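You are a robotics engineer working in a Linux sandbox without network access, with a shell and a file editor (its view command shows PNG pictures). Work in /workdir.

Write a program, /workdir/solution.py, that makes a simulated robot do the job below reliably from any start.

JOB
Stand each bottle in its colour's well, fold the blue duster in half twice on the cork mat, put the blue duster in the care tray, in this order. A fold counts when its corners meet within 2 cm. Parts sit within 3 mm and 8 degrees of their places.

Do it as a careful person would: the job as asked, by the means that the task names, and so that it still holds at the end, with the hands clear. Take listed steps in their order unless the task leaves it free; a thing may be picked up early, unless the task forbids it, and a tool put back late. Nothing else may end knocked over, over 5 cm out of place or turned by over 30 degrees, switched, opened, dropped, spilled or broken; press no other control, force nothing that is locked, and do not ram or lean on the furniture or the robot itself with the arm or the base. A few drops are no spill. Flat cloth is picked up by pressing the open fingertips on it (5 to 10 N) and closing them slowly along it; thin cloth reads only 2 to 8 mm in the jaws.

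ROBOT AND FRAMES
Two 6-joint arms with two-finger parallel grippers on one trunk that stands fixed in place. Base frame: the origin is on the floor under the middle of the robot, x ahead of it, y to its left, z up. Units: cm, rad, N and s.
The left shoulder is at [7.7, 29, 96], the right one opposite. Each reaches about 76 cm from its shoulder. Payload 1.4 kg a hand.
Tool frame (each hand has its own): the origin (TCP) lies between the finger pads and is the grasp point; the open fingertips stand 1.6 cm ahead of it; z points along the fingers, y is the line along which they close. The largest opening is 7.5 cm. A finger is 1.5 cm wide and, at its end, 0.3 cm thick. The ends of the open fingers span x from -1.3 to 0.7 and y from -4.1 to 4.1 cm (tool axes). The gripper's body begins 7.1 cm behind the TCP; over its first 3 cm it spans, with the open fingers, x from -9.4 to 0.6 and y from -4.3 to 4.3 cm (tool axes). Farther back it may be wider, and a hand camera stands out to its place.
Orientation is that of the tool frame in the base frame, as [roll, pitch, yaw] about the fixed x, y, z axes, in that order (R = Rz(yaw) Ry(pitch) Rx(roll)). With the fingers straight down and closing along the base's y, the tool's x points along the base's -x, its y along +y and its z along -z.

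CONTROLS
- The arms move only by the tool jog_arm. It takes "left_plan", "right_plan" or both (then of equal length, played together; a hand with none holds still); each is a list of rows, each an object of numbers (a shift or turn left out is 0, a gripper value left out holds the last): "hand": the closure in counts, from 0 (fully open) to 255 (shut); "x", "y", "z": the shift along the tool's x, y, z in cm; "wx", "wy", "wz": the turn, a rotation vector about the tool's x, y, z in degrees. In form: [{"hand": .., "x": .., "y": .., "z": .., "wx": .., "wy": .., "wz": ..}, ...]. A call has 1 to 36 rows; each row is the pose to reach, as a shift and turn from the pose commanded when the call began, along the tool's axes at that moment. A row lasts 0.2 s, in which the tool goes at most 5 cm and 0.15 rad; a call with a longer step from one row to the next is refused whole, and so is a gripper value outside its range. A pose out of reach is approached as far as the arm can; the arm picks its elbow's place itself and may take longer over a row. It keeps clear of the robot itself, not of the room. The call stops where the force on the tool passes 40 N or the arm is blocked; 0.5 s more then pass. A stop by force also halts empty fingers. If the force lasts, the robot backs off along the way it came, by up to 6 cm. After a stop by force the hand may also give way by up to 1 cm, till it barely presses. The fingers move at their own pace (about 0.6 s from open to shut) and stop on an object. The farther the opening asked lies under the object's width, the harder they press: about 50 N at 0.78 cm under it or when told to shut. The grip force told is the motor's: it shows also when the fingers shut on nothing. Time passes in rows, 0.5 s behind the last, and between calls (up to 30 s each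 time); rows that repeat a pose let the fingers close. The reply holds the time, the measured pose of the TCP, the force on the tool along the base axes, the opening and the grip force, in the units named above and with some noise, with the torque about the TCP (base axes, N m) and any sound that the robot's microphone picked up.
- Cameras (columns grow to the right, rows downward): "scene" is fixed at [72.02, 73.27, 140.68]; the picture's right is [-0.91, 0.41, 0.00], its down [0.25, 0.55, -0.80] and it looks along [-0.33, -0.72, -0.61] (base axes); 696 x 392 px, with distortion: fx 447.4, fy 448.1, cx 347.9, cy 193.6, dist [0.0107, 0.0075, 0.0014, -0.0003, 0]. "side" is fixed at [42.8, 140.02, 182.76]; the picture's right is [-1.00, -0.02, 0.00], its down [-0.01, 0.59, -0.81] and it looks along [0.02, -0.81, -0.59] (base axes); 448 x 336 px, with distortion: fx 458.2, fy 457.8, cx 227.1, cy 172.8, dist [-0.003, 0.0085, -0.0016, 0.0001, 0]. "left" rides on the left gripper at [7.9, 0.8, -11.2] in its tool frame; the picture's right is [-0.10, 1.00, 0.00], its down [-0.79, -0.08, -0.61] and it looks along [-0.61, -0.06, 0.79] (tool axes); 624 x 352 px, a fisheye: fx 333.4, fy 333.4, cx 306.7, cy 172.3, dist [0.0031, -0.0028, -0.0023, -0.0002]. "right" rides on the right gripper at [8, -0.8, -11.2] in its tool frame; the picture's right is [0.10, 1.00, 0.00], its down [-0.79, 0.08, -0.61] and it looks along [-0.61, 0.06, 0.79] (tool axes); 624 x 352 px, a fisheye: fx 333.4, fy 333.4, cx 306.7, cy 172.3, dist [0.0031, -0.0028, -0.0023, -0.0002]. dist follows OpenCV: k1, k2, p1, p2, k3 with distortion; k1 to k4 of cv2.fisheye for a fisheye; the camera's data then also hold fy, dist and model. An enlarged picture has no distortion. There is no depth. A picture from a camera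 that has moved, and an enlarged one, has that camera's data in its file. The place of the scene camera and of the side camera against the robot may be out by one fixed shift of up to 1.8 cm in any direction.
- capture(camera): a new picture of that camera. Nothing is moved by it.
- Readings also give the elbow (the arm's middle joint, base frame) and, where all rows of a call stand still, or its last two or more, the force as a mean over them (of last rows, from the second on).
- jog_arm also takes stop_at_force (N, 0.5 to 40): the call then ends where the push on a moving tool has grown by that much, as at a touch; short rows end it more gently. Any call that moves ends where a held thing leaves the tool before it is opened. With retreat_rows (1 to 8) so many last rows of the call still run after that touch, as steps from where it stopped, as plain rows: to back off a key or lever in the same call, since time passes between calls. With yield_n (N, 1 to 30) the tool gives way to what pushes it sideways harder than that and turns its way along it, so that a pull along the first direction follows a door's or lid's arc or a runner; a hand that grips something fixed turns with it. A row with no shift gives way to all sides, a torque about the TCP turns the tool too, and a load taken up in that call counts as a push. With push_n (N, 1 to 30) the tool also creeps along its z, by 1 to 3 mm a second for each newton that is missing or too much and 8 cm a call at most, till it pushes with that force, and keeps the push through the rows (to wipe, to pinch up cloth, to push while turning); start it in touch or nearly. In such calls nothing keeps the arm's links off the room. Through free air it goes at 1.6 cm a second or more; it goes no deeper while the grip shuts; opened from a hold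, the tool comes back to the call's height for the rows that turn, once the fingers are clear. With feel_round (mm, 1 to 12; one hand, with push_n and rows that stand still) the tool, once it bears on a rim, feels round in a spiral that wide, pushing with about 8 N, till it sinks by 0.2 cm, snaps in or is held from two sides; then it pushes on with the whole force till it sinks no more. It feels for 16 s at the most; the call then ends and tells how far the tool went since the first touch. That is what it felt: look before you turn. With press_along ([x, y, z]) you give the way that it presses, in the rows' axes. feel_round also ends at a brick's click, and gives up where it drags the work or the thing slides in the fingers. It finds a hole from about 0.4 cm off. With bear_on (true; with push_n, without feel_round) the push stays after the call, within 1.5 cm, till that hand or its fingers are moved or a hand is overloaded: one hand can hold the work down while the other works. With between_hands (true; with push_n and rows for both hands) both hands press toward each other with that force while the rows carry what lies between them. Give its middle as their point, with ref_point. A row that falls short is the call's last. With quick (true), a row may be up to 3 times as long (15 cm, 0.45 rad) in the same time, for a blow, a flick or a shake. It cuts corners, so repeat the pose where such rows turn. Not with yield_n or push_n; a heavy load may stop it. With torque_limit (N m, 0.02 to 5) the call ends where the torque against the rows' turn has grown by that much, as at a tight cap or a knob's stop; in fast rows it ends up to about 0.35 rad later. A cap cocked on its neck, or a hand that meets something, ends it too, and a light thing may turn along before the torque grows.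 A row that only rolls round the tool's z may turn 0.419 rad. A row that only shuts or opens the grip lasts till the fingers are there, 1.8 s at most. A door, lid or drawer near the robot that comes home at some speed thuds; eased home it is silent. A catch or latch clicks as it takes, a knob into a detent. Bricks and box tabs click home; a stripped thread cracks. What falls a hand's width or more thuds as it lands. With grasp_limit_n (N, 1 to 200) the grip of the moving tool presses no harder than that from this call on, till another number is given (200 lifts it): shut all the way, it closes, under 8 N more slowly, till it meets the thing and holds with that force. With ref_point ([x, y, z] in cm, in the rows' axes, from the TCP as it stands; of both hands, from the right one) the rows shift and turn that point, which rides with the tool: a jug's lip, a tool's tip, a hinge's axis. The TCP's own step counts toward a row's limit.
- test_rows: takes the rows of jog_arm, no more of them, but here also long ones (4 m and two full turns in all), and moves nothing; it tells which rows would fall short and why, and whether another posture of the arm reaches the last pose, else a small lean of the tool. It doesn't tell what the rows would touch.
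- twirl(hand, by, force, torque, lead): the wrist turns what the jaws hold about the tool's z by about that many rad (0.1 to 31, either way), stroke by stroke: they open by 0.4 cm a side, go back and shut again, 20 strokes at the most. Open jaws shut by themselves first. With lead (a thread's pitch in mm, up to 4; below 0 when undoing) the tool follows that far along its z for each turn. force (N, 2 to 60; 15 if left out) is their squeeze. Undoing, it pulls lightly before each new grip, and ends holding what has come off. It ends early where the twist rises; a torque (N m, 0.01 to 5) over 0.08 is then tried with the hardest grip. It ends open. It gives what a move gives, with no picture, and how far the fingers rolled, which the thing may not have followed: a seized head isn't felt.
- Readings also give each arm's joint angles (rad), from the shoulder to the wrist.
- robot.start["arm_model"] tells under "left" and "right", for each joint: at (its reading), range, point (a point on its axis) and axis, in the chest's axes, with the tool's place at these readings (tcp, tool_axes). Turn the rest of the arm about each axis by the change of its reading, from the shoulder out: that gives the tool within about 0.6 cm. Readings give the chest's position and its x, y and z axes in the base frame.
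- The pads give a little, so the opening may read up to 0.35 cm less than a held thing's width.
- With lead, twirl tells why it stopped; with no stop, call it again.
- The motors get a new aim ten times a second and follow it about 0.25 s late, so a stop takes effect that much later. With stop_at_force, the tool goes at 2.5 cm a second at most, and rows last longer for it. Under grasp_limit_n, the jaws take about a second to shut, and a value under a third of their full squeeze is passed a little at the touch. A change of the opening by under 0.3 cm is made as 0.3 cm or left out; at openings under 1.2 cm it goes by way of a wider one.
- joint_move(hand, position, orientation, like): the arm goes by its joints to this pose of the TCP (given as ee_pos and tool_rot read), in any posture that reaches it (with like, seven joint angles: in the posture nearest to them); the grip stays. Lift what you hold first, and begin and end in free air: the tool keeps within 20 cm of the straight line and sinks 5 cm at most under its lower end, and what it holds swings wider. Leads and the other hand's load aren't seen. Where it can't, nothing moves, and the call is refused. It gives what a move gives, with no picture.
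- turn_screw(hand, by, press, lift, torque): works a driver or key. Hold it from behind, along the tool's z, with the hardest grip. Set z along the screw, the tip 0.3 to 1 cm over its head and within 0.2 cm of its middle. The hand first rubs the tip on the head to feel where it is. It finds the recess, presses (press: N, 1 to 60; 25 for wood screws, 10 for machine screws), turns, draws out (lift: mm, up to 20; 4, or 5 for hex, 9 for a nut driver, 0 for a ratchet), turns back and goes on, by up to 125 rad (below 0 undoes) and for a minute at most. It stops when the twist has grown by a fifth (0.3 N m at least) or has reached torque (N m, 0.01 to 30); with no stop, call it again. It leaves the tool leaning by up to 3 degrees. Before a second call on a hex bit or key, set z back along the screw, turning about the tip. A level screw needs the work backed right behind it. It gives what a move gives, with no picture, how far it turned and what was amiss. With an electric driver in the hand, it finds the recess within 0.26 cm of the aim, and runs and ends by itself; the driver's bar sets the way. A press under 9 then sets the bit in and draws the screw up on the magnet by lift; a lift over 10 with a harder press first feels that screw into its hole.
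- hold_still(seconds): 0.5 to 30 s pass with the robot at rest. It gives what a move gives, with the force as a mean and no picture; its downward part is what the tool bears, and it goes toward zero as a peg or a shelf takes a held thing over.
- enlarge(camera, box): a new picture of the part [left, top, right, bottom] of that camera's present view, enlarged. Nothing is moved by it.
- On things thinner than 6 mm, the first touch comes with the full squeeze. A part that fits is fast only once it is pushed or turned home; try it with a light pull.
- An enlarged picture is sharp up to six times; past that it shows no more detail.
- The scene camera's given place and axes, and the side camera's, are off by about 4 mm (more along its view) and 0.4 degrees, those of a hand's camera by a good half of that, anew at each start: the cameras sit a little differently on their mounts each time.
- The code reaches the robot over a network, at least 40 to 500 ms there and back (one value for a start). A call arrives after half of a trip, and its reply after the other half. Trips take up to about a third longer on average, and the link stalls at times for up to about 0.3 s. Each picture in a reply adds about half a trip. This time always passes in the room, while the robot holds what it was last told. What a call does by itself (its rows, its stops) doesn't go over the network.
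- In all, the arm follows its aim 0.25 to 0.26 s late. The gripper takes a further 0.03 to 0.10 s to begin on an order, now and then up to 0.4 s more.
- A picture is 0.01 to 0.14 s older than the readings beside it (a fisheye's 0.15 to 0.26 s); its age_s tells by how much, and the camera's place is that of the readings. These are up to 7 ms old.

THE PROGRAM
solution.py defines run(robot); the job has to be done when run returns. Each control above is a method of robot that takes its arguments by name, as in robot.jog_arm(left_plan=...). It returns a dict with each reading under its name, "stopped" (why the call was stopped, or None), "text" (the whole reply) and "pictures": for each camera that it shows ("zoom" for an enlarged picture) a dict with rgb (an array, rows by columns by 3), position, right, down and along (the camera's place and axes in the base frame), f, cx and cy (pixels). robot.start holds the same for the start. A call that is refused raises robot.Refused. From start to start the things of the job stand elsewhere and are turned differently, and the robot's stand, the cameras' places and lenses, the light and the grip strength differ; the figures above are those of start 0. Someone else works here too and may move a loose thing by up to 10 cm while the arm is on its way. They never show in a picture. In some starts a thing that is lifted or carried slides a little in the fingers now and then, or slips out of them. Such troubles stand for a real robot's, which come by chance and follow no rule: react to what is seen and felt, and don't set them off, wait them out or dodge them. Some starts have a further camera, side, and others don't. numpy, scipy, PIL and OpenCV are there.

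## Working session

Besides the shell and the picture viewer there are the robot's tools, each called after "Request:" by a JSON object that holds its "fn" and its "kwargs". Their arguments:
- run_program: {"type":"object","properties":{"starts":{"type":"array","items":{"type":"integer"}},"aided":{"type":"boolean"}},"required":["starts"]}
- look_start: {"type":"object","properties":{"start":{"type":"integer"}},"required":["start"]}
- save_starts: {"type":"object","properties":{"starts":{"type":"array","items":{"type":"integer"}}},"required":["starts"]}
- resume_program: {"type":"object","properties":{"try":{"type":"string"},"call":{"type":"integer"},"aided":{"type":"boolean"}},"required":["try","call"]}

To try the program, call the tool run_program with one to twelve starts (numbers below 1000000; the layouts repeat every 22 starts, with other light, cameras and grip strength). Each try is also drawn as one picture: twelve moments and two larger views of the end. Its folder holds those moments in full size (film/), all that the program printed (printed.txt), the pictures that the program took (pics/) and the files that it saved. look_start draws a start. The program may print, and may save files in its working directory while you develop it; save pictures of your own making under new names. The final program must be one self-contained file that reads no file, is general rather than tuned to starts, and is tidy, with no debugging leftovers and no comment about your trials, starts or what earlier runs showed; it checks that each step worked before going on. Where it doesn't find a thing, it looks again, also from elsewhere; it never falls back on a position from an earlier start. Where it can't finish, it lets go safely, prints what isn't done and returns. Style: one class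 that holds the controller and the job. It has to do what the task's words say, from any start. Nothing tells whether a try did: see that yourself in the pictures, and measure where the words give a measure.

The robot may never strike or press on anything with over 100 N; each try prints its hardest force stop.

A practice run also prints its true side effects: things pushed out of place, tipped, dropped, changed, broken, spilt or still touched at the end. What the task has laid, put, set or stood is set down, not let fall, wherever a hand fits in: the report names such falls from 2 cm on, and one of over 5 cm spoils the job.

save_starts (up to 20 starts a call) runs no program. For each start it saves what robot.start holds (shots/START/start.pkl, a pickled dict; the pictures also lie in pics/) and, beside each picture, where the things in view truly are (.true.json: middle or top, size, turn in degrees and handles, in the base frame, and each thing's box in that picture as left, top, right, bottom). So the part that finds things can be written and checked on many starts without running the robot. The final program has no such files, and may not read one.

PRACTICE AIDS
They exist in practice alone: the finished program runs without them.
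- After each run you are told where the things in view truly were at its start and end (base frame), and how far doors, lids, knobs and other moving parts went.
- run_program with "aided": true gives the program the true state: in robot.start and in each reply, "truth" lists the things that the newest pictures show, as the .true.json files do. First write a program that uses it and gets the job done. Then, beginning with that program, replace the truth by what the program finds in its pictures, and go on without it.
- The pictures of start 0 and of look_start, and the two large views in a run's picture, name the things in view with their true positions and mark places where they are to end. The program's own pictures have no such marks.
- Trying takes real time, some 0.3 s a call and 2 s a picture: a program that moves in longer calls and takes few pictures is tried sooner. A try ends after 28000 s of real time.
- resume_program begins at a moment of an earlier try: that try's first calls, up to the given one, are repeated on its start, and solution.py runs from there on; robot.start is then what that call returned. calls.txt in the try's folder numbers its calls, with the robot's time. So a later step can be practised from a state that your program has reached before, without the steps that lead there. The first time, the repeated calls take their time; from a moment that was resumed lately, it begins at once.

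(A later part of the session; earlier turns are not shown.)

```bash
cd /workdir; cat src/60_fold.py
```

```text
    # ------------------------------------------------------------ opening and folding the duster

    def work_place(self):
        """Where the open duster's near right corner belongs: on the mat, with all in reach."""
        corner = rectangle(self.mat, self.mat_yaw, MAT_SIDE - 2.6)[0]
        return np.array([max(corner[0], self.arms["right"].base[0] + 28), corner[1]])

    def hang(self, wishes):
        """Lift the duster clear of the mat, square it to the robot and pull it taut.

        Returns the span between the hands, or 0 if only one holds it."""
        tips = np.array([self.tip(hand) for hand in wishes])
        first, half = tips.mean(0), (tips[0] - tips[-1]) * [0.5, 0.5, 0]
        last = self.on_mat(self.work_place() + [-6, DUSTER_SIDE / 2], DUSTER_SIDE + 3.5)
        spin = UP * wrap(np.pi / 2 - bearing(half))
        self.lead({hand: [first + (last - first) * [part ** 2, part, np.sin(part * np.pi / 2)]
                          + side * turn(spin * part) @ half for part in (0.25, 0.5, 0.75, 1)]
                   for hand, side in zip(wishes, (1, -1))}, wishes)
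        if self.holds_duster(*HANDS):
            half = np.array([0, 0.7 * DUSTER_SIDE, 0])
            self.lead({"left": [last + half], "right": [last - half]}, wishes, stop_at_force=6)
        return norm(self.tip("left") - self.tip("right")) * self.holds_duster(*HANDS)

    def draw_out(self, wishes, by_corners):
        """Hang the duster up and draw it out over the mat, as far as what hangs under the hands
        is long: away from the robot, so that its free corners come to lie near.

        If it is held `by_corners` and these are a side apart, lay it down toward the robot and
        let go of it."""
        span = self.hang(wishes) - 0.7
        if idle := [hand for hand in HANDS if not self.holds_duster(hand)]:
            self.travel({hand: self.lookout(hand, 0.1) for hand in idle}, FULL_OPENING)
        right = self.work_place() + [0, 9 if idle else np.clip((DUSTER_SIDE - span) / 2, -2, 5)]
        lanes = {"left": right + [0, 6 if idle else max(span, 18)], "right": right}
        lanes = {hand: lanes[hand] for hand in HANDS if hand not in idle}
        self.duster_place = self.work_place() + DUSTER_SIDE / 2
        if by_corners and 23 < span < DUSTER_SIDE:
            self.sweep(lanes, AHEAD, DRAW_BACK[:2], wishes, 3.5)
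            self.sweep(lanes, AHEAD, DRAW_BACK[2:], {hand: wish + [self.v["lean0"], 0, 0] for hand, wish in wishes.items()}, 3.5)
            self.stage("laid0", at=self.duster_place, size=32)
            self.release({hand: self.v["wipe0"] * np.array([-1, side]) for hand, side in SIDES.items()}, 3.0)
        else:
            path = DRAW_BY_CORNER if idle else DRAW_BY_DIAGONAL if span > DUSTER_SIDE else DRAW_BY_EDGE
            self.sweep(lanes, AHEAD, path, wishes, 3.5)

    def take_tip(self, hand, duster, cost, holding, bite):
        """Pinch the best tip of the outline that the hand can reach. Tells whether there was one."""
        for tip in tips_by(duster, cost)[:3]:
            spots = {hand: spot_at_tip(duster, tip, bite)}
            apart = all(norm(spots[hand].anchor - self.tip(other)[:2]) > 8 for other in holding)
            if stances := apart and self.pinch_stances(spots, holding):
                self.planned(duster, spots)
                self.pinch(spots, stances, duster, 1.5)
                return True
        return False

    def spread(self, duster, keeper):
        """Hang the duster up by two tips and draw it out. Returns the hand that still holds it.

        What hangs lowest and then trails is a corner. The free hand takes that, and the other
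        lets go in its turn, till the two hold the ends of one edge."""
        if keeper:
            hand, held = HANDS[keeper == "left"], self.tip(keeper)
            order = keeper, hand
            for again in (False, True):
                duster = self.survey_duster(keeper) if again else duster
                if (not self.take_tip(hand, duster, lambda p: p[:, 0] + 0.15 * abs(p[:, 1] - held[1]), [keeper], self.v['bite'] + 0.6 * again)
                        or self.holds_duster(hand)):
                    break
            if not self.holds_duster(hand):
                return None
            by_corners, self.holds_corner = self.holds_corner, True
        else:
            by_corners = self.holds_corner = duster.area > 0.77 * DUSTER_SIDE ** 2
            order = "right", "left"
            for hand, side in zip(order, (1, -1)):
                self.take_tip(hand, duster, lambda p: 0.5 * p[:, 0] + side * p[:, 1],
                              list(filter(self.holds_duster, HANDS)), self.v['bite0'])
        holders = list(filter(self.holds_duster, HANDS))
        if not holders:
            return None
        spin = wrap(np.pi / 2 - bearing(self.tip("left") - self.tip("right"))) * (len(holders) - 1)
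        if len(holders) == 1:
            other = HANDS[holders == ["left"]]
            self.travel({other: self.lookout(other, 0.1)}, FULL_OPENING)
        self.draw_out({hand: upright(np.clip(self.stance(hand)[2] + spin, -1.2, 1.2)) for hand in holders},
                      by_corners)
        holders = list(filter(self.holds_duster, order))
        self.let_go(holders[:-1])
        return holders[-1] if holders else None

    def halves_differ(self, hand, along):
        """By how much the duster is longer on the left of a held ridge than on its right."""
        view, starts = self.look(hand), self.tip(hand)[:2] + np.outer([1.5, 2.5, 3.5], along)
        halves = [self.rim_seen(view, starts + 6 * way, way) for way in (across(along), -across(along))]
        self.note("HALVES", hand, *halves, halves[0] - halves[1])
        return halves[0] - halves[1]

    def lay_down(self, lanes, way, facings, lean):
        """Lift the duster by a crease, so that its halves hang side by side, and draw it down on
        the mat against a way. Tells whether it was held to the end."""
        self.sweep({hand: self.tip(hand)[:2] for hand in lanes}, way, [(0, 16)], None, 3)
        self.sweep(lanes, way, self.v["lay1"][:1], {hand: np.r_[0.2 * way, facings[hand]] for hand in lanes}, 3)
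        self.stage("hung%d" % (3 - len(lanes)))
        self.sweep(lanes, way, self.v["lay1"][1:], {hand: np.r_[lean * way, facings[hand]] for hand in lanes}, 3)
        self.stage("laid%d" % (3 - len(lanes)))
        held = self.holds_duster(*lanes)
        self.release(dict.fromkeys(lanes, -1.5 * way), 3.0)
        self.duster_place = np.mean(list(lanes.values()), 0) + (HALF_SIDE / 2 - 2) * way
        return held

    def lay_strip(self, span):
        """Lay the halved duster, held at both ends of its crease, down toward the robot."""
        crease = self.work_place() + [self.v["out1"], DUSTER_SIDE / 2]
        return self.lay_down({hand: crease + [0, side * span / 2] for hand, side in SIDES.items()}, AHEAD,
                             {hand: -side * np.pi / 2 for hand, side in SIDES.items()}, self.v["lean1"])

    def fold_in_half(self, duster, box):
        """Pinch the open duster at both ends of its middle line, lift that and lay it down. Tells
        whether it came to that.

        If a pinch misses the middle, the next one there is begun a little aside."""
        spots = {hand: ridge(box.at(0.5, 0.5 + side * 0.43) + side * self.nudges[hand] * box.ahead, -side * box.left, 4.5)
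                 for hand, side in SIDES.items()}
        if not self.try_pinch(spots, duster):
            return False
        for hand, side in SIDES.items():
            uneven = self.halves_differ(hand, -side * box.left)
            self.nudges[hand] = self.v["nudge"] * np.sign(uneven) if abs(uneven) > 1.4 else 0.0
        self.stage("pinched1")
        return not any(self.nudges.values()) and self.lay_strip(norm(self.tip("left") - self.tip("right")))

    def lay_strip_again(self, duster, box):
        """Take the halved duster at both ends of its crease, pull that taut and lay it down anew.
        Tells whether it came to that."""
        spots = {hand: scoop(box.at(0, 0.5 + side * 0.41), box.ahead, 2.2, 3.8, -side * np.pi / 2 + bearing(box.ahead), step=0.15)
                 for hand, side in SIDES.items()}
        if not self.try_pinch(spots, duster):
            return False
        stances = {hand: self.stance(hand) for hand in HANDS}
        middle = np.mean([self.tip(hand) for hand in HANDS], 0)[:2]
        self.sweep({hand: self.tip(hand)[:2] for hand in HANDS}, AHEAD, [(3, 10)], stances)
        self.lead({hand: [self.on_mat(middle + 3 * box.ahead + side * 0.55 * DUSTER_SIDE * box.left, 10)]
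                   for hand, side in SIDES.items()}, stances, stop_at_force=6)
        self.note("HUNG again", norm(self.tip("left") - self.tip("right")), [self.opening(h) for h in HANDS])
        return self.holds_duster(*HANDS) and self.lay_strip(norm(self.tip("left") - self.tip("right")) - 0.7)

    def iron_corners(self, duster, box, curled):
        """Stroke the open duster's curled corners flat: one finger holds, the other goes outward."""
        for shares in curled:
            hand, (short, inward) = HANDS[1 - shares[1]], shortfall(duster, box, shares)
            self.short(box, shares, short, "before")
            start = max(5.6, 2 * short + 1.5)
            spot = scoop(box.at(*shares), inward, start, 1.3, step=-0.1, end=min(start + 1, 7.3))
            self.try_pinch({hand: spot}, duster, 3.0)
            if shares != curled[-1]:
                self.travel({hand: self.lookout(hand, 0.1)}, FULL_OPENING)

    def nip(self, hand, place, height, wish):
        """Let go of a standing ridge, straddle it at another place, shut the fingers on it and
        lift it a little."""
        stance = self.stances_for([{hand: self.on_mat(place, height)}], {hand: wish}, {hand: self.stance(hand)}, [hand])[0][hand]
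        self.set_fingers([hand], 5.0)
        poses = [self.tip_pose(self.on_mat(place, level), stance) for level in (4, height + 1, height)]
        position, axes = self.pose(hand)
        self.move({hand: [(position + 1.5 * UP, axes), *poses[:2]]}, 2.0)
        self.settle({hand: poses[2]}, 0.2)
        self.jog({hand: [make_row(opening=opening) for opening in (4, 3, 2, 1, 0, 0, 0)]})
        self.note("PINCH nip", hand, self.opening(hand), self.tip(hand) - self.mat, np.degrees(stance))
        self.shift(hand, self.v["lift2"] * UP)

    def lay_square(self):
        """Lay the folded duster, held at the middle of a crease, down toward the robot."""
        end = np.minimum(self.work_place() + self.v["end2"], self.mat[:2] + [-1.5, 5])
        return self.lay_down({"left": end}, AHEAD, {"left": np.pi / 2}, self.v["lean2"])

    def fold_strip(self, duster, box):
        """Raise a ridge across the middle of the halved duster, lift it by that and lay it down.
        Tells whether it came to that.

        Only at the first crease does a pinch take both layers. The ridge that it leaves is pinched
        again farther along."""
        v, wish, start = self.v, upright(bearing(box.ahead)), box.at(0, 0.5)
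        aside = self.strip_nudge - 0.55 * direction(self.outward("left", start)) @ box.left
        if not self.try_pinch({"left": ridge(start + 0.3 * box.ahead + aside * box.left, box.ahead, v["width2"])}, duster, v["lift1"]):
            return False
        self.halves_differ("left", box.ahead)
        start += box.left * ((self.tip("left")[:2] - start) @ box.left)
        for distance, height in v["walk"]:
            self.nip("left", start + distance * box.ahead, height, wish)
            view, place = self.look("left"), self.tip("left")[:2]
            rims = [self.rim_seen(view, (place + 6 * way)[None], way) for way in (box.left, -box.left)]
            self.note("RIMS", *rims, rims[0] - rims[1])
            self.stage("nipped2", at=duster.middle, size=30)
            if abs(rims[0] - rims[1]) > 2.5:
                self.strip_nudge += v["nudge"] * np.sign(rims[0] - rims[1])
                return False
        return self.holds_duster("left") and self.lay_square()

    def even_out(self, duster, box):
        """Hang the folded duster up by the middle of the crease on its right, so that its layers
        fall into line, and lay it down again with its other crease on the right."""
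        edge = box.at(self.v["part"], 0) + np.outer(np.arange(-1, 3, 0.1), box.left)
        rim = edge[np.argmax(duster.depth_at(edge) > 0)]
        spot = scoop(rim, box.left, self.v["bite4"], self.v["bite4"] + 1.8, bearing(box.ahead), step=0.3)
        if self.try_pinch({"left": spot}, duster, 1.5):
            self.stage("pinched4", at=duster.middle, size=22)
            self.lay_square()

    def take_middle(self, hand, duster, box):
        """Pinch the folded duster at the corner where its creases meet: all layers are joined there."""
        short, inward = shortfall(duster, box, (0, 0))
        spot = scoop(box.at(0, 0) + short * inward, inward, self.v["bite3"], self.v["bite3"] + 1.8, step=0.3)
        return self.try_pinch({hand: spot}, duster, 1.5)

    def stow(self, duster, box):
        """Take the folded duster by the corner where its creases meet, since all layers are joined
        there, and draw it over the rim into the tray. Tells whether it came to that."""
        v, inward = self.v, unit(box.ahead + box.left)
        if not self.take_middle("right", duster, box):
            return False
        self.stage("pinched3", at=duster.middle, size=22)
        facing = self.stance("right")[2]
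        self.sweep({"right": self.tip("right")[:2]}, -inward, [(2, 3), (5, v["high3"])], {"right": np.r_[0.3 * inward, facing]})
        self.find_tray([self.look(name) for name in self.fixed])
        axes = np.array([direction(self.tray.yaw), across(direction(self.tray.yaw))])
        self.lead({"right": [self.on_mat(self.tray.bed + np.array(place) @ axes, height) for *place, height in v["path3"]]},
                  {"right": np.r_[v["lean3"] * unit(axes.sum(0)), self.tray.yaw - np.pi / 4]}, 2.5)
        held = self.holds_duster("right")
        self.duster_place = self.tray.bed
        self.stage("in3")
        self.release({"right": -v["wipe3"] * unit(axes.sum(0))}, 3.0)
        return held

    def look_into_tray(self):
        self.travel({"right": self.reachable("right", at_height(self.tray.bed - [8, 0], self.bench + 22), 0.0)}, FULL_OPENING)
        return self.look_at_duster(["right"])

    def fold_and_stow_duster(self):
        folds, keeper, ironed, evened, relaid = 0, None, False, 0, 0
        for _ in range(self.rounds):
            if self.state["t"] > self.v["until"] + 70 * folds:
                break
            if not keeper:
                self.let_go(HANDS)
            duster = self.survey_duster(keeper)
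            box = box_of(duster)
            shown = folds_shown(box)
            shorts = {shares: shortfall(duster, box, shares)[0] for shares in ((1, 1), (1, 0), (0, 1), (0, 0))}
            curled = [shares for shares, short in shorts.items() if short > (1.8 if shares == (1, 0) else 1.0)]
            self.note("BOX", folds, keeper, shown, box.at(0, 0) - self.mat[:2], np.degrees(bearing(box.ahead)), box.size, box.filled, np.array(list(shorts.values())))
            self.stage("survey%d" % folds, at=duster.middle, size=32 if folds < 2 else 20)
            if keeper and duster.area > 0.7 * DUSTER_SIDE ** 2:
                keeper = None
            elif folds == 2 and box.size.max() < 22 and evened < self.v["evens"]:
                self.peek("left", box.at(1, 1))
                evened += 1
                self.even_out(duster, box)
            elif folds == 2 and not self.v['stow']:
                return
            elif folds == 2 and box.size.max() < 19:
                self.peek("left", box.at(1, 1))
                if self.stow(duster, box):
                    box = box_of(self.look_into_tray())
                    self.note("BOX tray", box.at(0.5, 0.5) - self.tray.bed, np.degrees(bearing(box.ahead)), box.size, box.filled)
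                    self.stage("tray", at=self.tray.bed, size=26)
                    return
            elif folds and shown == 1:
                folds = 1 + self.fold_strip(duster, box)
            elif folds == 1 and abs(box.size[0] - HALF_SIDE) < 1.5 and box.size[1] > 20 and relaid < 3:
                relaid += 1
                self.lay_strip_again(duster, box)
            elif shown == 0 and not keeper and curled and not ironed:
                self.iron_corners(duster, box, curled)
                ironed = True
            elif shown == 0 and not keeper and max(shorts.values()) < 2.2:
                folds = int(self.fold_in_half(duster, box))
            else:
                folds, ironed, evened, relaid, keeper = 0, False, 0, 0, self.spread(duster, keeper)
        raise Unfinished("the duster could not be folded and put in the tray")
```

Request:
{"fn": "run_program", "kwargs": {"starts": [220,221,222,223,224,225,226,227,228,229,230,231], "aided": true}}

```text
start 220: the program ran to its end; ended at 350 s after 207 calls; force stops 0; side effects: none; picture: runs/094_start220/film.png
truly, at the start (base frame, cm): polish bottle middle [60.3, -3.1, 79.4], turned 21.0 degrees; fret oil bottle middle [45.8, -1.0, 79.4], turned -101.0 degrees; cleaner bottle middle [34.6, -4.4, 79.4], turned -170.0 degrees; blue duster middle [57.3, 24.2, 76.6], its own corners [[60.4, 27.3, 74.4], [51.8, 30.9, 74.4], [59.2, 29.1, 75.8], [55.2, 12.4, 74.4]], 18% lying open; cork mat top [53.0, 22.5, 74.3], turned -90.0 degrees; care tray top [44.0, -20.0, 74.6], turned -90.0 degrees; care tray middle [47.0, -20.0, 75.5], turned -90.0 degrees
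truly, at the end (base frame, cm): polish bottle middle [60.3, -3.1, 79.4], turned 20.0 degrees; fret oil bottle middle [51.1, -6.4, 75.8], turned -90.0 degrees; cleaner bottle middle [34.7, -4.7, 79.4], turned -170.0 degrees; blue duster middle [45.2, 20.2, 74.6], its own corners [[33.3, 3.5, 74.4], [41.7, 29.9, 74.4], [55.1, 37.7, 74.4], [60.5, 10.1, 75.3]], 84% lying open; cork mat top [53.0, 22.5, 74.3], turned -90.0 degrees; care tray top [44.0, -20.7, 74.6], turned -90.0 degrees; red plug middle [42.0, 54.2, 74.6], turned 90.0 degrees; yellow plug middle [37.2, 55.2, 74.6], turned 90.0 degrees; care tray middle [47.0, -20.7, 75.5], turned -90.0 degrees; white plug middle [51.6, 55.0, 74.6], turned 90.0 degrees; green plug middle [46.8, 57.6, 74.6], turned 90.0 degrees
")
job.Unfinished: the duster could not be folded and put in the tray

start 221: the program ran to its end; ended at 412 s after 221 calls; force stops 0; side effects: none; picture: runs/094_start221/film.png
truly, at the start (base frame, cm): polish bottle middle [36.6, -9.1, 79.4], turned -17.0 degrees; fret oil bottle middle [50.4, -6.0, 79.4], turned 73.0 degrees; cleaner bottle middle [56.0, -9.0, 79.4], turned -85.0 degrees; blue duster middle [54.5, 13.8, 76.4], its own corners [[59.6, 14.2, 74.4], [54.1, 20.9, 74.5], [54.9, 22.1, 79.4], [47.4, 2.8, 74.4]], 25% lying open; cork mat top [53.0, 17.5, 74.3], turned -90.0 degrees; care tray top [44.0, -25.0, 74.6], turned -90.0 degrees; care tray middle [47.0, -25.0, 75.5], turned -90.0 degrees
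truly, at the end (base frame, cm): polish bottle middle [36.6, -9.1, 79.4], turned -17.0 degrees; fret oil bottle middle [57.2, -5.6, 75.8], turned 111.0 degrees; cleaner bottle middle [56.2, -9.7, 79.4], turned -86.0 degrees; blue duster middle [52.9, 17.8, 75.7], its own corners [[54.9, 21.9, 74.9], [51.2, 24.5, 74.4], [50.0, 28.7, 74.4], [51.0, 21.5, 75.3]], 25% lying open; cork mat top [53.0, 17.5, 74.3], turned -90.0 degrees; care tray top [44.0, -25.0, 74.6], turned -90.0 degrees; care tray middle [47.0, -25.0, 75.5], turned -90.0 degrees; red plug middle [42.0, 49.2, 74.6], turned 90.0 degrees; yellow plug middle [37.2, 50.2, 74.6], turned 90.0 degrees

start 222: the program ran to its end; ended at 372 s after 227 calls; force stops 0; side effects: none; picture: runs/094_start222/film.png
truly, at the start (base frame, cm): polish bottle middle [38.9, -4.4, 79.4], turned -165.0 degrees; fret oil bottle middle [68.2, -3.2, 79.4], turned 66.0 degrees; cleaner bottle middle [50.7, -3.7, 79.4], turned -107.0 degrees; blue duster middle [51.1, 23.3, 76.3], its own corners [[55.8, 24.5, 74.4], [50.4, 32.5, 74.4], [57.0, 26.4, 76.4], [45.1, 11.9, 74.4]], 22% lying open; cork mat top [53.0, 22.5, 74.3], turned -90.0 degrees; care tray top [44.0, -20.0, 74.6], turned -90.0 degrees; care tray middle [47.0, -20.0, 75.5], turned -90.0 degrees
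truly, at the end (base frame, cm): polish bottle middle [30.8, -1.8, 75.8], turned -74.0 degrees; fret oil bottle middle [68.2, -3.2, 79.4], turned 66.0 degrees; cleaner bottle middle [50.8, -3.7, 79.4], turned -108.0 degrees; blue duster middle [50.7, 24.9, 75.6], its own corners [[51.3, 29.4, 74.7], [51.2, 31.9, 74.4], [61.2, 26.3, 74.4], [50.8, 27.6, 74.4]], 28% lying open; cork mat top [53.0, 22.5, 74.3], turned -90.0 degrees; care tray top [44.0, -20.0, 74.6], turned -90.0 degrees; care tray middle [47.0, -20.0, 75.5], turned -90.0 degrees; red plug middle [42.0, 54.2, 74.6], turned 90.0 degrees; yellow plug middle [37.2, 55.2, 74.6], turned 90.0 degrees

start 223: the program ran to its end; ended at 391 s after 235 calls; force stops 0; side effects: none; picture: runs/094_start223/film.png
truly, at the start (base frame, cm): polish bottle middle [26.8, -6.0, 79.4], turned -110.0 degrees; fret oil bottle middle [59.5, -8.3, 79.4], turned 10.0 degrees; cleaner bottle middle [36.2, -9.1, 79.4], turned -19.0 degrees; blue duster middle [51.9, 11.7, 76.5], its own corners [[57.0, 14.3, 74.4], [50.8, 20.2, 74.4], [39.7, 10.8, 74.4], [49.4, -0.3, 74.5]], 25% lying open; cork mat top [48.0, 17.5, 74.3], turned -90.0 degrees; care tray top [39.0, -25.0, 74.6], turned -90.0 degrees; care tray middle [42.0, -25.0, 75.5], turned -90.0 degrees; red plug middle [37.0, 49.2, 74.6], turned 90.0 degrees
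truly, at the end (base frame, cm): polish bottle middle [26.8, -6.0, 79.4], turned -110.0 degrees; fret oil bottle middle [59.5, -8.2, 79.4], turned 10.0 degrees; cleaner bottle middle [36.2, -9.1, 79.4], turned -19.0 degrees; blue duster middle [52.4, 18.0, 75.4], its own corners [[58.0, 24.2, 74.4], [56.2, 25.1, 74.4], [52.3, 27.4, 74.4], [55.3, 25.5, 76.7]], 24% lying open; cork mat top [48.0, 17.5, 74.3], turned -90.0 degrees; care tray top [39.0, -25.0, 74.6], turned -90.0 degrees; care tray middle [42.0, -25.0, 75.5], turned -90.0 degrees; red plug middle [37.0, 49.2, 74.6], turned 90.0 degrees; yellow plug middle [32.2, 50.2, 74.6], turned 90.0 degrees; white plug middle [46.6, 50.0, 74.6], turned 90.0 degrees; green plug middle [41.8, 52.6, 74.6], turned 90.0 degrees

start 224: the program ran to its end; ended at 345 s after 158 calls; force stops 0; side effects: ck bottle0 is still touched; picture: runs/094_start224/film.png
truly, at the start (base frame, cm): polish bottle middle [37.4, -1.9, 79.4], turned 148.0 degrees; fret oil bottle middle [57.1, -3.9, 79.4], turned -33.0 degrees; cleaner bottle middle [44.4, -4.2, 79.4], turned -89.0 degrees; blue duster middle [61.3, 23.6, 76.3], its own corners [[66.2, 26.1, 74.7], [57.7, 30.4, 74.4], [67.0, 19.7, 77.0], [62.8, 12.9, 74.4]], 22% lying open; cork mat top [58.0, 22.5, 74.3], turned -90.0 degrees; care tray top [49.0, -20.0, 74.6], turned -90.0 degrees; care tray middle [52.0, -20.0, 75.5], turned -90.0 degrees
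truly, at the end (base frame, cm): polish bottle middle [37.2, -2.2, 79.5], turned 148.0 degrees; fret oil bottle middle [57.1, -3.9, 79.4], turned -33.0 degrees; cleaner bottle middle [44.4, -4.3, 79.4], turned -88.0 degrees; blue duster middle [45.4, 16.3, 75.4], its own corners [[42.2, 15.5, 74.4], [60.5, 21.6, 75.3], [38.0, 32.4, 75.2], [46.4, 6.6, 75.6]], 44% lying open; cork mat top [58.0, 22.5, 74.3], turned -90.0 degrees; care tray top [49.0, -20.0, 74.6], turned -90.0 degrees; red plug middle [47.0, 54.2, 74.6], turned 90.0 degrees; yellow plug middle [42.2, 55.2, 74.6], turned 90.0 degrees; care tray middle [52.0, -20.0, 75.5], turned -90.0 degrees; green plug middle [51.8, 57.6, 74.6], turned 90.0 degrees; white plug middle [56.6, 55.0, 74.6], turned 90.0 degrees
")
job.Unfinished: the duster could not be folded and put in the tray

start 225: the program ran to its end; ended at 318 s after 170 calls; force stops 0; side effects: ck cloth is still touched; picture: runs/094_start225/film.png
truly, at the start (base frame, cm): polish bottle middle [43.8, -18.8, 79.4], turned 171.0 degrees; fret oil bottle middle [65.6, -21.1, 79.4], turned -22.0 degrees; cleaner bottle middle [34.6, -19.6, 79.4], turned -89.0 degrees; blue duster middle [57.9, 6.8, 76.3], its own corners [[62.2, 9.3, 74.4], [54.8, 17.7, 75.1], [61.8, 12.3, 78.0], [55.3, -4.3, 74.6]], 20% lying open; cork mat top [53.0, 7.5, 74.3], turned -90.0 degrees; care tray top [44.0, -35.0, 74.6], turned -90.0 degrees; care tray middle [47.0, -35.0, 75.5], turned -90.0 degrees
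truly, at the end (base frame, cm): polish bottle middle [43.8, -18.8, 79.4], turned 171.0 degrees; fret oil bottle middle [65.6, -21.1, 79.4], turned -22.0 degrees; cleaner bottle middle [34.6, -19.6, 79.4], turned -89.0 degrees; blue duster middle [51.0, -3.4, 75.9], its own corners [[45.9, -3.7, 76.1], [53.6, 13.1, 76.3], [39.2, 1.4, 75.0], [49.4, -15.9, 74.1]], 40% lying open; cork mat top [53.0, 7.5, 74.3], turned -90.0 degrees; care tray top [44.0, -35.0, 74.6], turned -90.0 degrees; white plug middle [51.6, 40.0, 74.6], turned 90.0 degrees; care tray middle [47.0, -35.0, 75.5], turned -90.0 degrees; red plug middle [42.0, 39.2, 74.6], turned 90.0 degrees; green plug middle [46.8, 42.6, 74.6], turned 90.0 degrees; yellow plug middle [37.2, 40.2, 74.6], turned 90.0 degrees
")
job.Unfinished: the duster could not be folded and put in the tray

start 226: the program ran to its end; ended at 420 s after 209 calls; force stops 0; side effects: none; picture: runs/094_start226/film.png
truly, at the start (base frame, cm): polish bottle middle [38.0, -14.0, 79.4], turned 101.0 degrees; fret oil bottle middle [56.8, -13.3, 79.4], turned 69.0 degrees; cleaner bottle middle [31.1, -12.1, 79.4], turned -44.0 degrees; blue duster middle [42.4, 9.8, 76.3], its own corners [[46.7, 12.6, 74.4], [38.6, 17.5, 74.4], [48.0, 14.9, 77.4], [41.0, -2.4, 74.5]], 21% lying open; cork mat top [48.0, 12.5, 74.3], turned -90.0 degrees; care tray top [39.0, -30.0, 74.6], turned -90.0 degrees; care tray middle [42.0, -30.0, 75.5], turned -90.0 degrees
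truly, at the end (base frame, cm): polish bottle middle [38.0, -14.0, 79.4], turned 101.0 degrees; fret oil bottle middle [56.9, -13.3, 79.4], turned 72.0 degrees; cleaner bottle middle [31.1, -12.1, 79.4], turned -44.0 degrees; blue duster middle [44.7, 8.1, 74.7], its own corners [[51.5, -6.8, 74.4], [51.9, -5.7, 75.4], [49.7, 23.6, 74.8], [51.6, 22.3, 74.9]], 50% lying open; cork mat top [48.0, 12.5, 74.3], turned -90.0 degrees; care tray top [39.0, -30.0, 74.6], turned -90.0 degrees; red plug middle [37.0, 44.2, 74.6], turned 90.0 degrees; yellow plug middle [32.2, 45.2, 74.6], turned 90.0 degrees; care tray middle [42.0, -30.0, 75.5], turned -90.0 degrees; white plug middle [46.6, 45.0, 74.6], turned 90.0 degrees; green plug middle [41.8, 47.6, 74.6], turned 90.0 degrees
")
job.Unfinished: the duster could not be folded and put in the tray

start 227: the program ran to its end; ended at 479 s after 298 calls; force stops 0; side effects: none; picture: runs/094_start227/film.png
truly, at the start (base frame, cm): polish bottle middle [58.4, -8.8, 79.4], turned 146.0 degrees; fret oil bottle middle [48.4, -8.1, 79.4], turned -87.0 degrees; cleaner bottle middle [40.6, -8.2, 79.4], turned 144.0 degrees; blue duster middle [44.8, 15.0, 76.7], its own corners [[49.9, 16.2, 74.4], [46.0, 26.1, 75.4], [51.0, 19.2, 79.0], [37.0, 4.3, 74.4]], 23% lying open; cork mat top [48.0, 17.5, 74.3], turned -90.0 degrees; care tray top [39.0, -25.0, 74.6], turned -90.0 degrees; care tray middle [42.0, -25.0, 75.5], turned -90.0 degrees; red plug middle [37.0, 49.2, 74.6], turned 90.0 degrees
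truly, at the end (base frame, cm): polish bottle middle [58.4, -8.8, 79.4], turned 146.0 degrees; fret oil bottle middle [48.4, -8.0, 79.4], turned -87.0 degrees; cleaner bottle middle [40.6, -8.2, 79.4], turned 144.0 degrees; blue duster middle [49.7, 18.8, 75.9], its own corners [[52.0, 24.7, 74.4], [50.0, 22.9, 74.4], [52.8, 24.7, 76.0], [55.0, 22.5, 76.4]], 19% lying open; cork mat top [48.0, 17.5, 74.3], turned -90.0 degrees; care tray top [39.0, -25.0, 74.6], turned -90.0 degrees; care tray middle [42.0, -25.0, 75.5], turned -90.0 degrees; red plug middle [37.0, 49.2, 74.6], turned 90.0 degrees; white plug middle [46.6, 50.0, 74.6], turned 90.0 degrees; yellow plug middle [32.2, 50.2, 74.6], turned 90.0 degrees; green plug middle [41.8, 52.6, 74.6], turned 90.0 degrees
")
job.Unfinished: the duster could not be folded and put in the tray

start 228: the program ran to its end; ended at 383 s after 211 calls; force stops 0; side effects: none; picture: runs/094_start228/film.png
truly, at the start (base frame, cm): polish bottle middle [38.1, -13.2, 79.4], turned -179.0 degrees; fret oil bottle middle [50.8, -12.9, 79.4], turned -22.0 degrees; cleaner bottle middle [30.2, -11.8, 79.4], turned 33.0 degrees; blue duster middle [52.9, 13.8, 75.9], its own corners [[55.2, 16.8, 74.4], [46.4, 18.3, 74.7], [55.9, 18.8, 75.4], [56.6, 1.1, 74.5]], 22% lying open; cork mat top [53.0, 12.5, 74.3], turned -90.0 degrees; care tray top [44.0, -30.0, 74.6], turned -90.0 degrees; care tray middle [47.0, -30.0, 75.5], turned -90.0 degrees
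truly, at the end (base frame, cm): polish bottle middle [38.1, -13.2, 79.4], turned -179.0 degrees; fret oil bottle middle [50.8, -12.9, 79.4], turned -22.0 degrees; cleaner bottle middle [30.2, -11.8, 79.4], turned 33.0 degrees; blue duster middle [51.5, 13.4, 75.5], its own corners [[55.6, 13.7, 74.4], [54.4, 10.0, 74.5], [57.5, 20.7, 74.4], [57.6, 19.0, 74.4]], 28% lying open; cork mat top [53.0, 12.5, 74.3], turned -90.0 degrees; care tray top [44.0, -30.0, 74.6], turned -90.0 degrees; care tray middle [47.0, -30.0, 75.5], turned -90.0 degrees; red plug middle [42.0, 44.2, 74.6], turned 90.0 degrees; yellow plug middle [37.2, 45.2, 74.6], turned 90.0 degrees; white plug middle [51.6, 45.0, 74.6], turned 90.0 degrees; green plug middle [46.8, 47.6, 74.6], turned 90.0 degrees

start 229: the program ran to its end; ended at 338 s after 192 calls; force stops 1, the hardest at 40 N; side effects: ck cloth is still touched; picture: runs/094_start229/film.png
truly, at the start (base frame, cm): polish bottle middle [47.5, -8.2, 79.4], turned -12.0 degrees; fret oil bottle middle [54.3, -7.8, 79.4], turned -166.0 degrees; cleaner bottle middle [30.9, -8.2, 79.4], turned -16.0 degrees; blue duster middle [55.9, 14.8, 76.5], its own corners [[58.8, 17.9, 74.4], [50.9, 21.9, 74.8], [61.1, 16.2, 75.6], [56.1, 0.3, 74.5]], 20% lying open; cork mat top [53.0, 17.5, 74.3], turned -90.0 degrees; care tray top [44.0, -25.0, 74.6], turned -90.0 degrees; care tray middle [47.0, -25.0, 75.5], turned -90.0 degrees
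truly, at the end (base frame, cm): polish bottle middle [48.3, -8.0, 75.8], turned -130.0 degrees; fret oil bottle middle [59.8, -9.6, 75.8], turned -117.0 degrees; cleaner bottle middle [30.9, -8.2, 79.4], turned -16.0 degrees; blue duster middle [48.1, 12.7, 74.6], its own corners [[58.4, -1.3, 78.9], [32.0, -0.1, 74.4], [36.1, 27.9, 75.5], [64.0, 24.3, 75.4]], 94% lying open; cork mat top [53.0, 17.5, 74.3], turned -90.0 degrees; care tray top [44.0, -25.0, 74.6], turned -90.0 degrees; care tray middle [47.0, -25.0, 75.5], turned -90.0 degrees; white plug middle [51.6, 50.0, 74.6], turned 90.0 degrees; red plug middle [42.0, 49.2, 74.6], turned 90.0 degrees; green plug middle [46.8, 52.6, 74.6], turned 90.0 degrees; yellow plug middle [37.2, 50.2, 74.6], turned 90.0 degrees
")
job.Unfinished: the duster could not be folded and put in the tray

start 230: the program ran to its end; ended at 370 s after 250 calls; force stops 0; side effects: ck cloth is still touched; picture: runs/094_start230/film.png
truly, at the start (base frame, cm): polish bottle middle [32.8, -7.0, 79.4], turned 170.0 degrees; fret oil bottle middle [39.6, -8.7, 79.4], turned 59.0 degrees; cleaner bottle middle [25.4, -8.4, 79.4], turned 154.0 degrees; blue duster middle [47.6, 14.9, 76.4], its own corners [[50.7, 17.2, 74.4], [42.5, 23.2, 74.4], [51.4, 21.6, 76.2], [45.7, 3.2, 74.4]], 20% lying open; cork mat top [43.0, 17.5, 74.3], turned -90.0 degrees; care tray top [34.0, -25.0, 74.6], turned -90.0 degrees; care tray middle [37.0, -25.0, 75.5], turned -90.0 degrees; red plug middle [32.0, 49.2, 74.6], turned 90.0 degrees
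truly, at the end (base frame, cm): polish bottle middle [32.8, -6.9, 79.4], turned 169.0 degrees; fret oil bottle middle [47.6, -9.3, 75.8], turned 117.0 degrees; cleaner bottle middle [25.4, -8.4, 79.4], turned 154.0 degrees; blue duster middle [54.9, 14.8, 75.1], its own corners [[46.7, 0.8, 74.6], [47.6, 1.0, 74.5], [51.3, 30.4, 74.4], [49.5, 29.8, 74.5]], 42% lying open; cork mat top [43.0, 17.5, 74.3], turned -90.0 degrees; care tray top [34.0, -25.0, 74.6], turned -90.0 degrees; white plug middle [41.6, 50.0, 74.6], turned 90.0 degrees; care tray middle [37.0, -25.0, 75.5], turned -90.0 degrees; green plug middle [36.8, 52.6, 74.6], turned 90.0 degrees; red plug middle [32.0, 49.2, 74.6], turned 90.0 degrees; yellow plug middle [27.2, 50.2, 74.6], turned 90.0 degrees
")
job.Unfinished: the duster could not be folded and put in the tray

start 231: the program ran to its end; ended at 446 s after 259 calls; force stops 0; side effects: none; picture: runs/094_start231/film.png
truly, at the start (base frame, cm): polish bottle middle [67.3, -16.8, 79.4], turned 1.0 degrees; fret oil bottle middle [33.9, -12.4, 79.4], turned -151.0 degrees; cleaner bottle middle [40.3, -12.6, 79.4], turned -101.0 degrees; blue duster middle [54.0, 10.0, 76.6], its own corners [[58.5, 11.9, 74.4], [50.7, 18.8, 74.4], [58.8, 12.7, 80.2], [51.2, -2.8, 74.5]], 22% lying open; cork mat top [53.0, 12.5, 74.3], turned -90.0 degrees; care tray top [44.0, -30.0, 74.6], turned -90.0 degrees; care tray middle [47.0, -30.0, 75.5], turned -90.0 degrees
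truly, at the end (base frame, cm): polish bottle middle [67.3, -16.8, 79.4], turned 1.0 degrees; fret oil bottle middle [33.9, -12.3, 79.4], turned -151.0 degrees; cleaner bottle middle [40.3, -12.6, 79.4], turned -98.0 degrees; blue duster middle [52.4, 15.5, 76.3], its own corners [[58.1, 16.9, 76.3], [59.2, 19.3, 74.6], [56.9, 15.1, 74.4], [55.5, 15.7, 75.1]], 21% lying open; cork mat top [53.0, 12.5, 74.3], turned -90.0 degrees; care tray top [44.0, -30.0, 74.6], turned -90.0 degrees; care tray middle [47.0, -30.0, 75.5], turned -90.0 degrees; red plug middle [42.0, 44.2, 74.6], turned 90.0 degrees; yellow plug middle [37.2, 45.2, 74.6], turned 90.0 degrees; white plug middle [51.6, 45.0, 74.6], turned 90.0 degrees; green plug middle [46.8, 47.6, 74.6], turned 90.0 degrees
```

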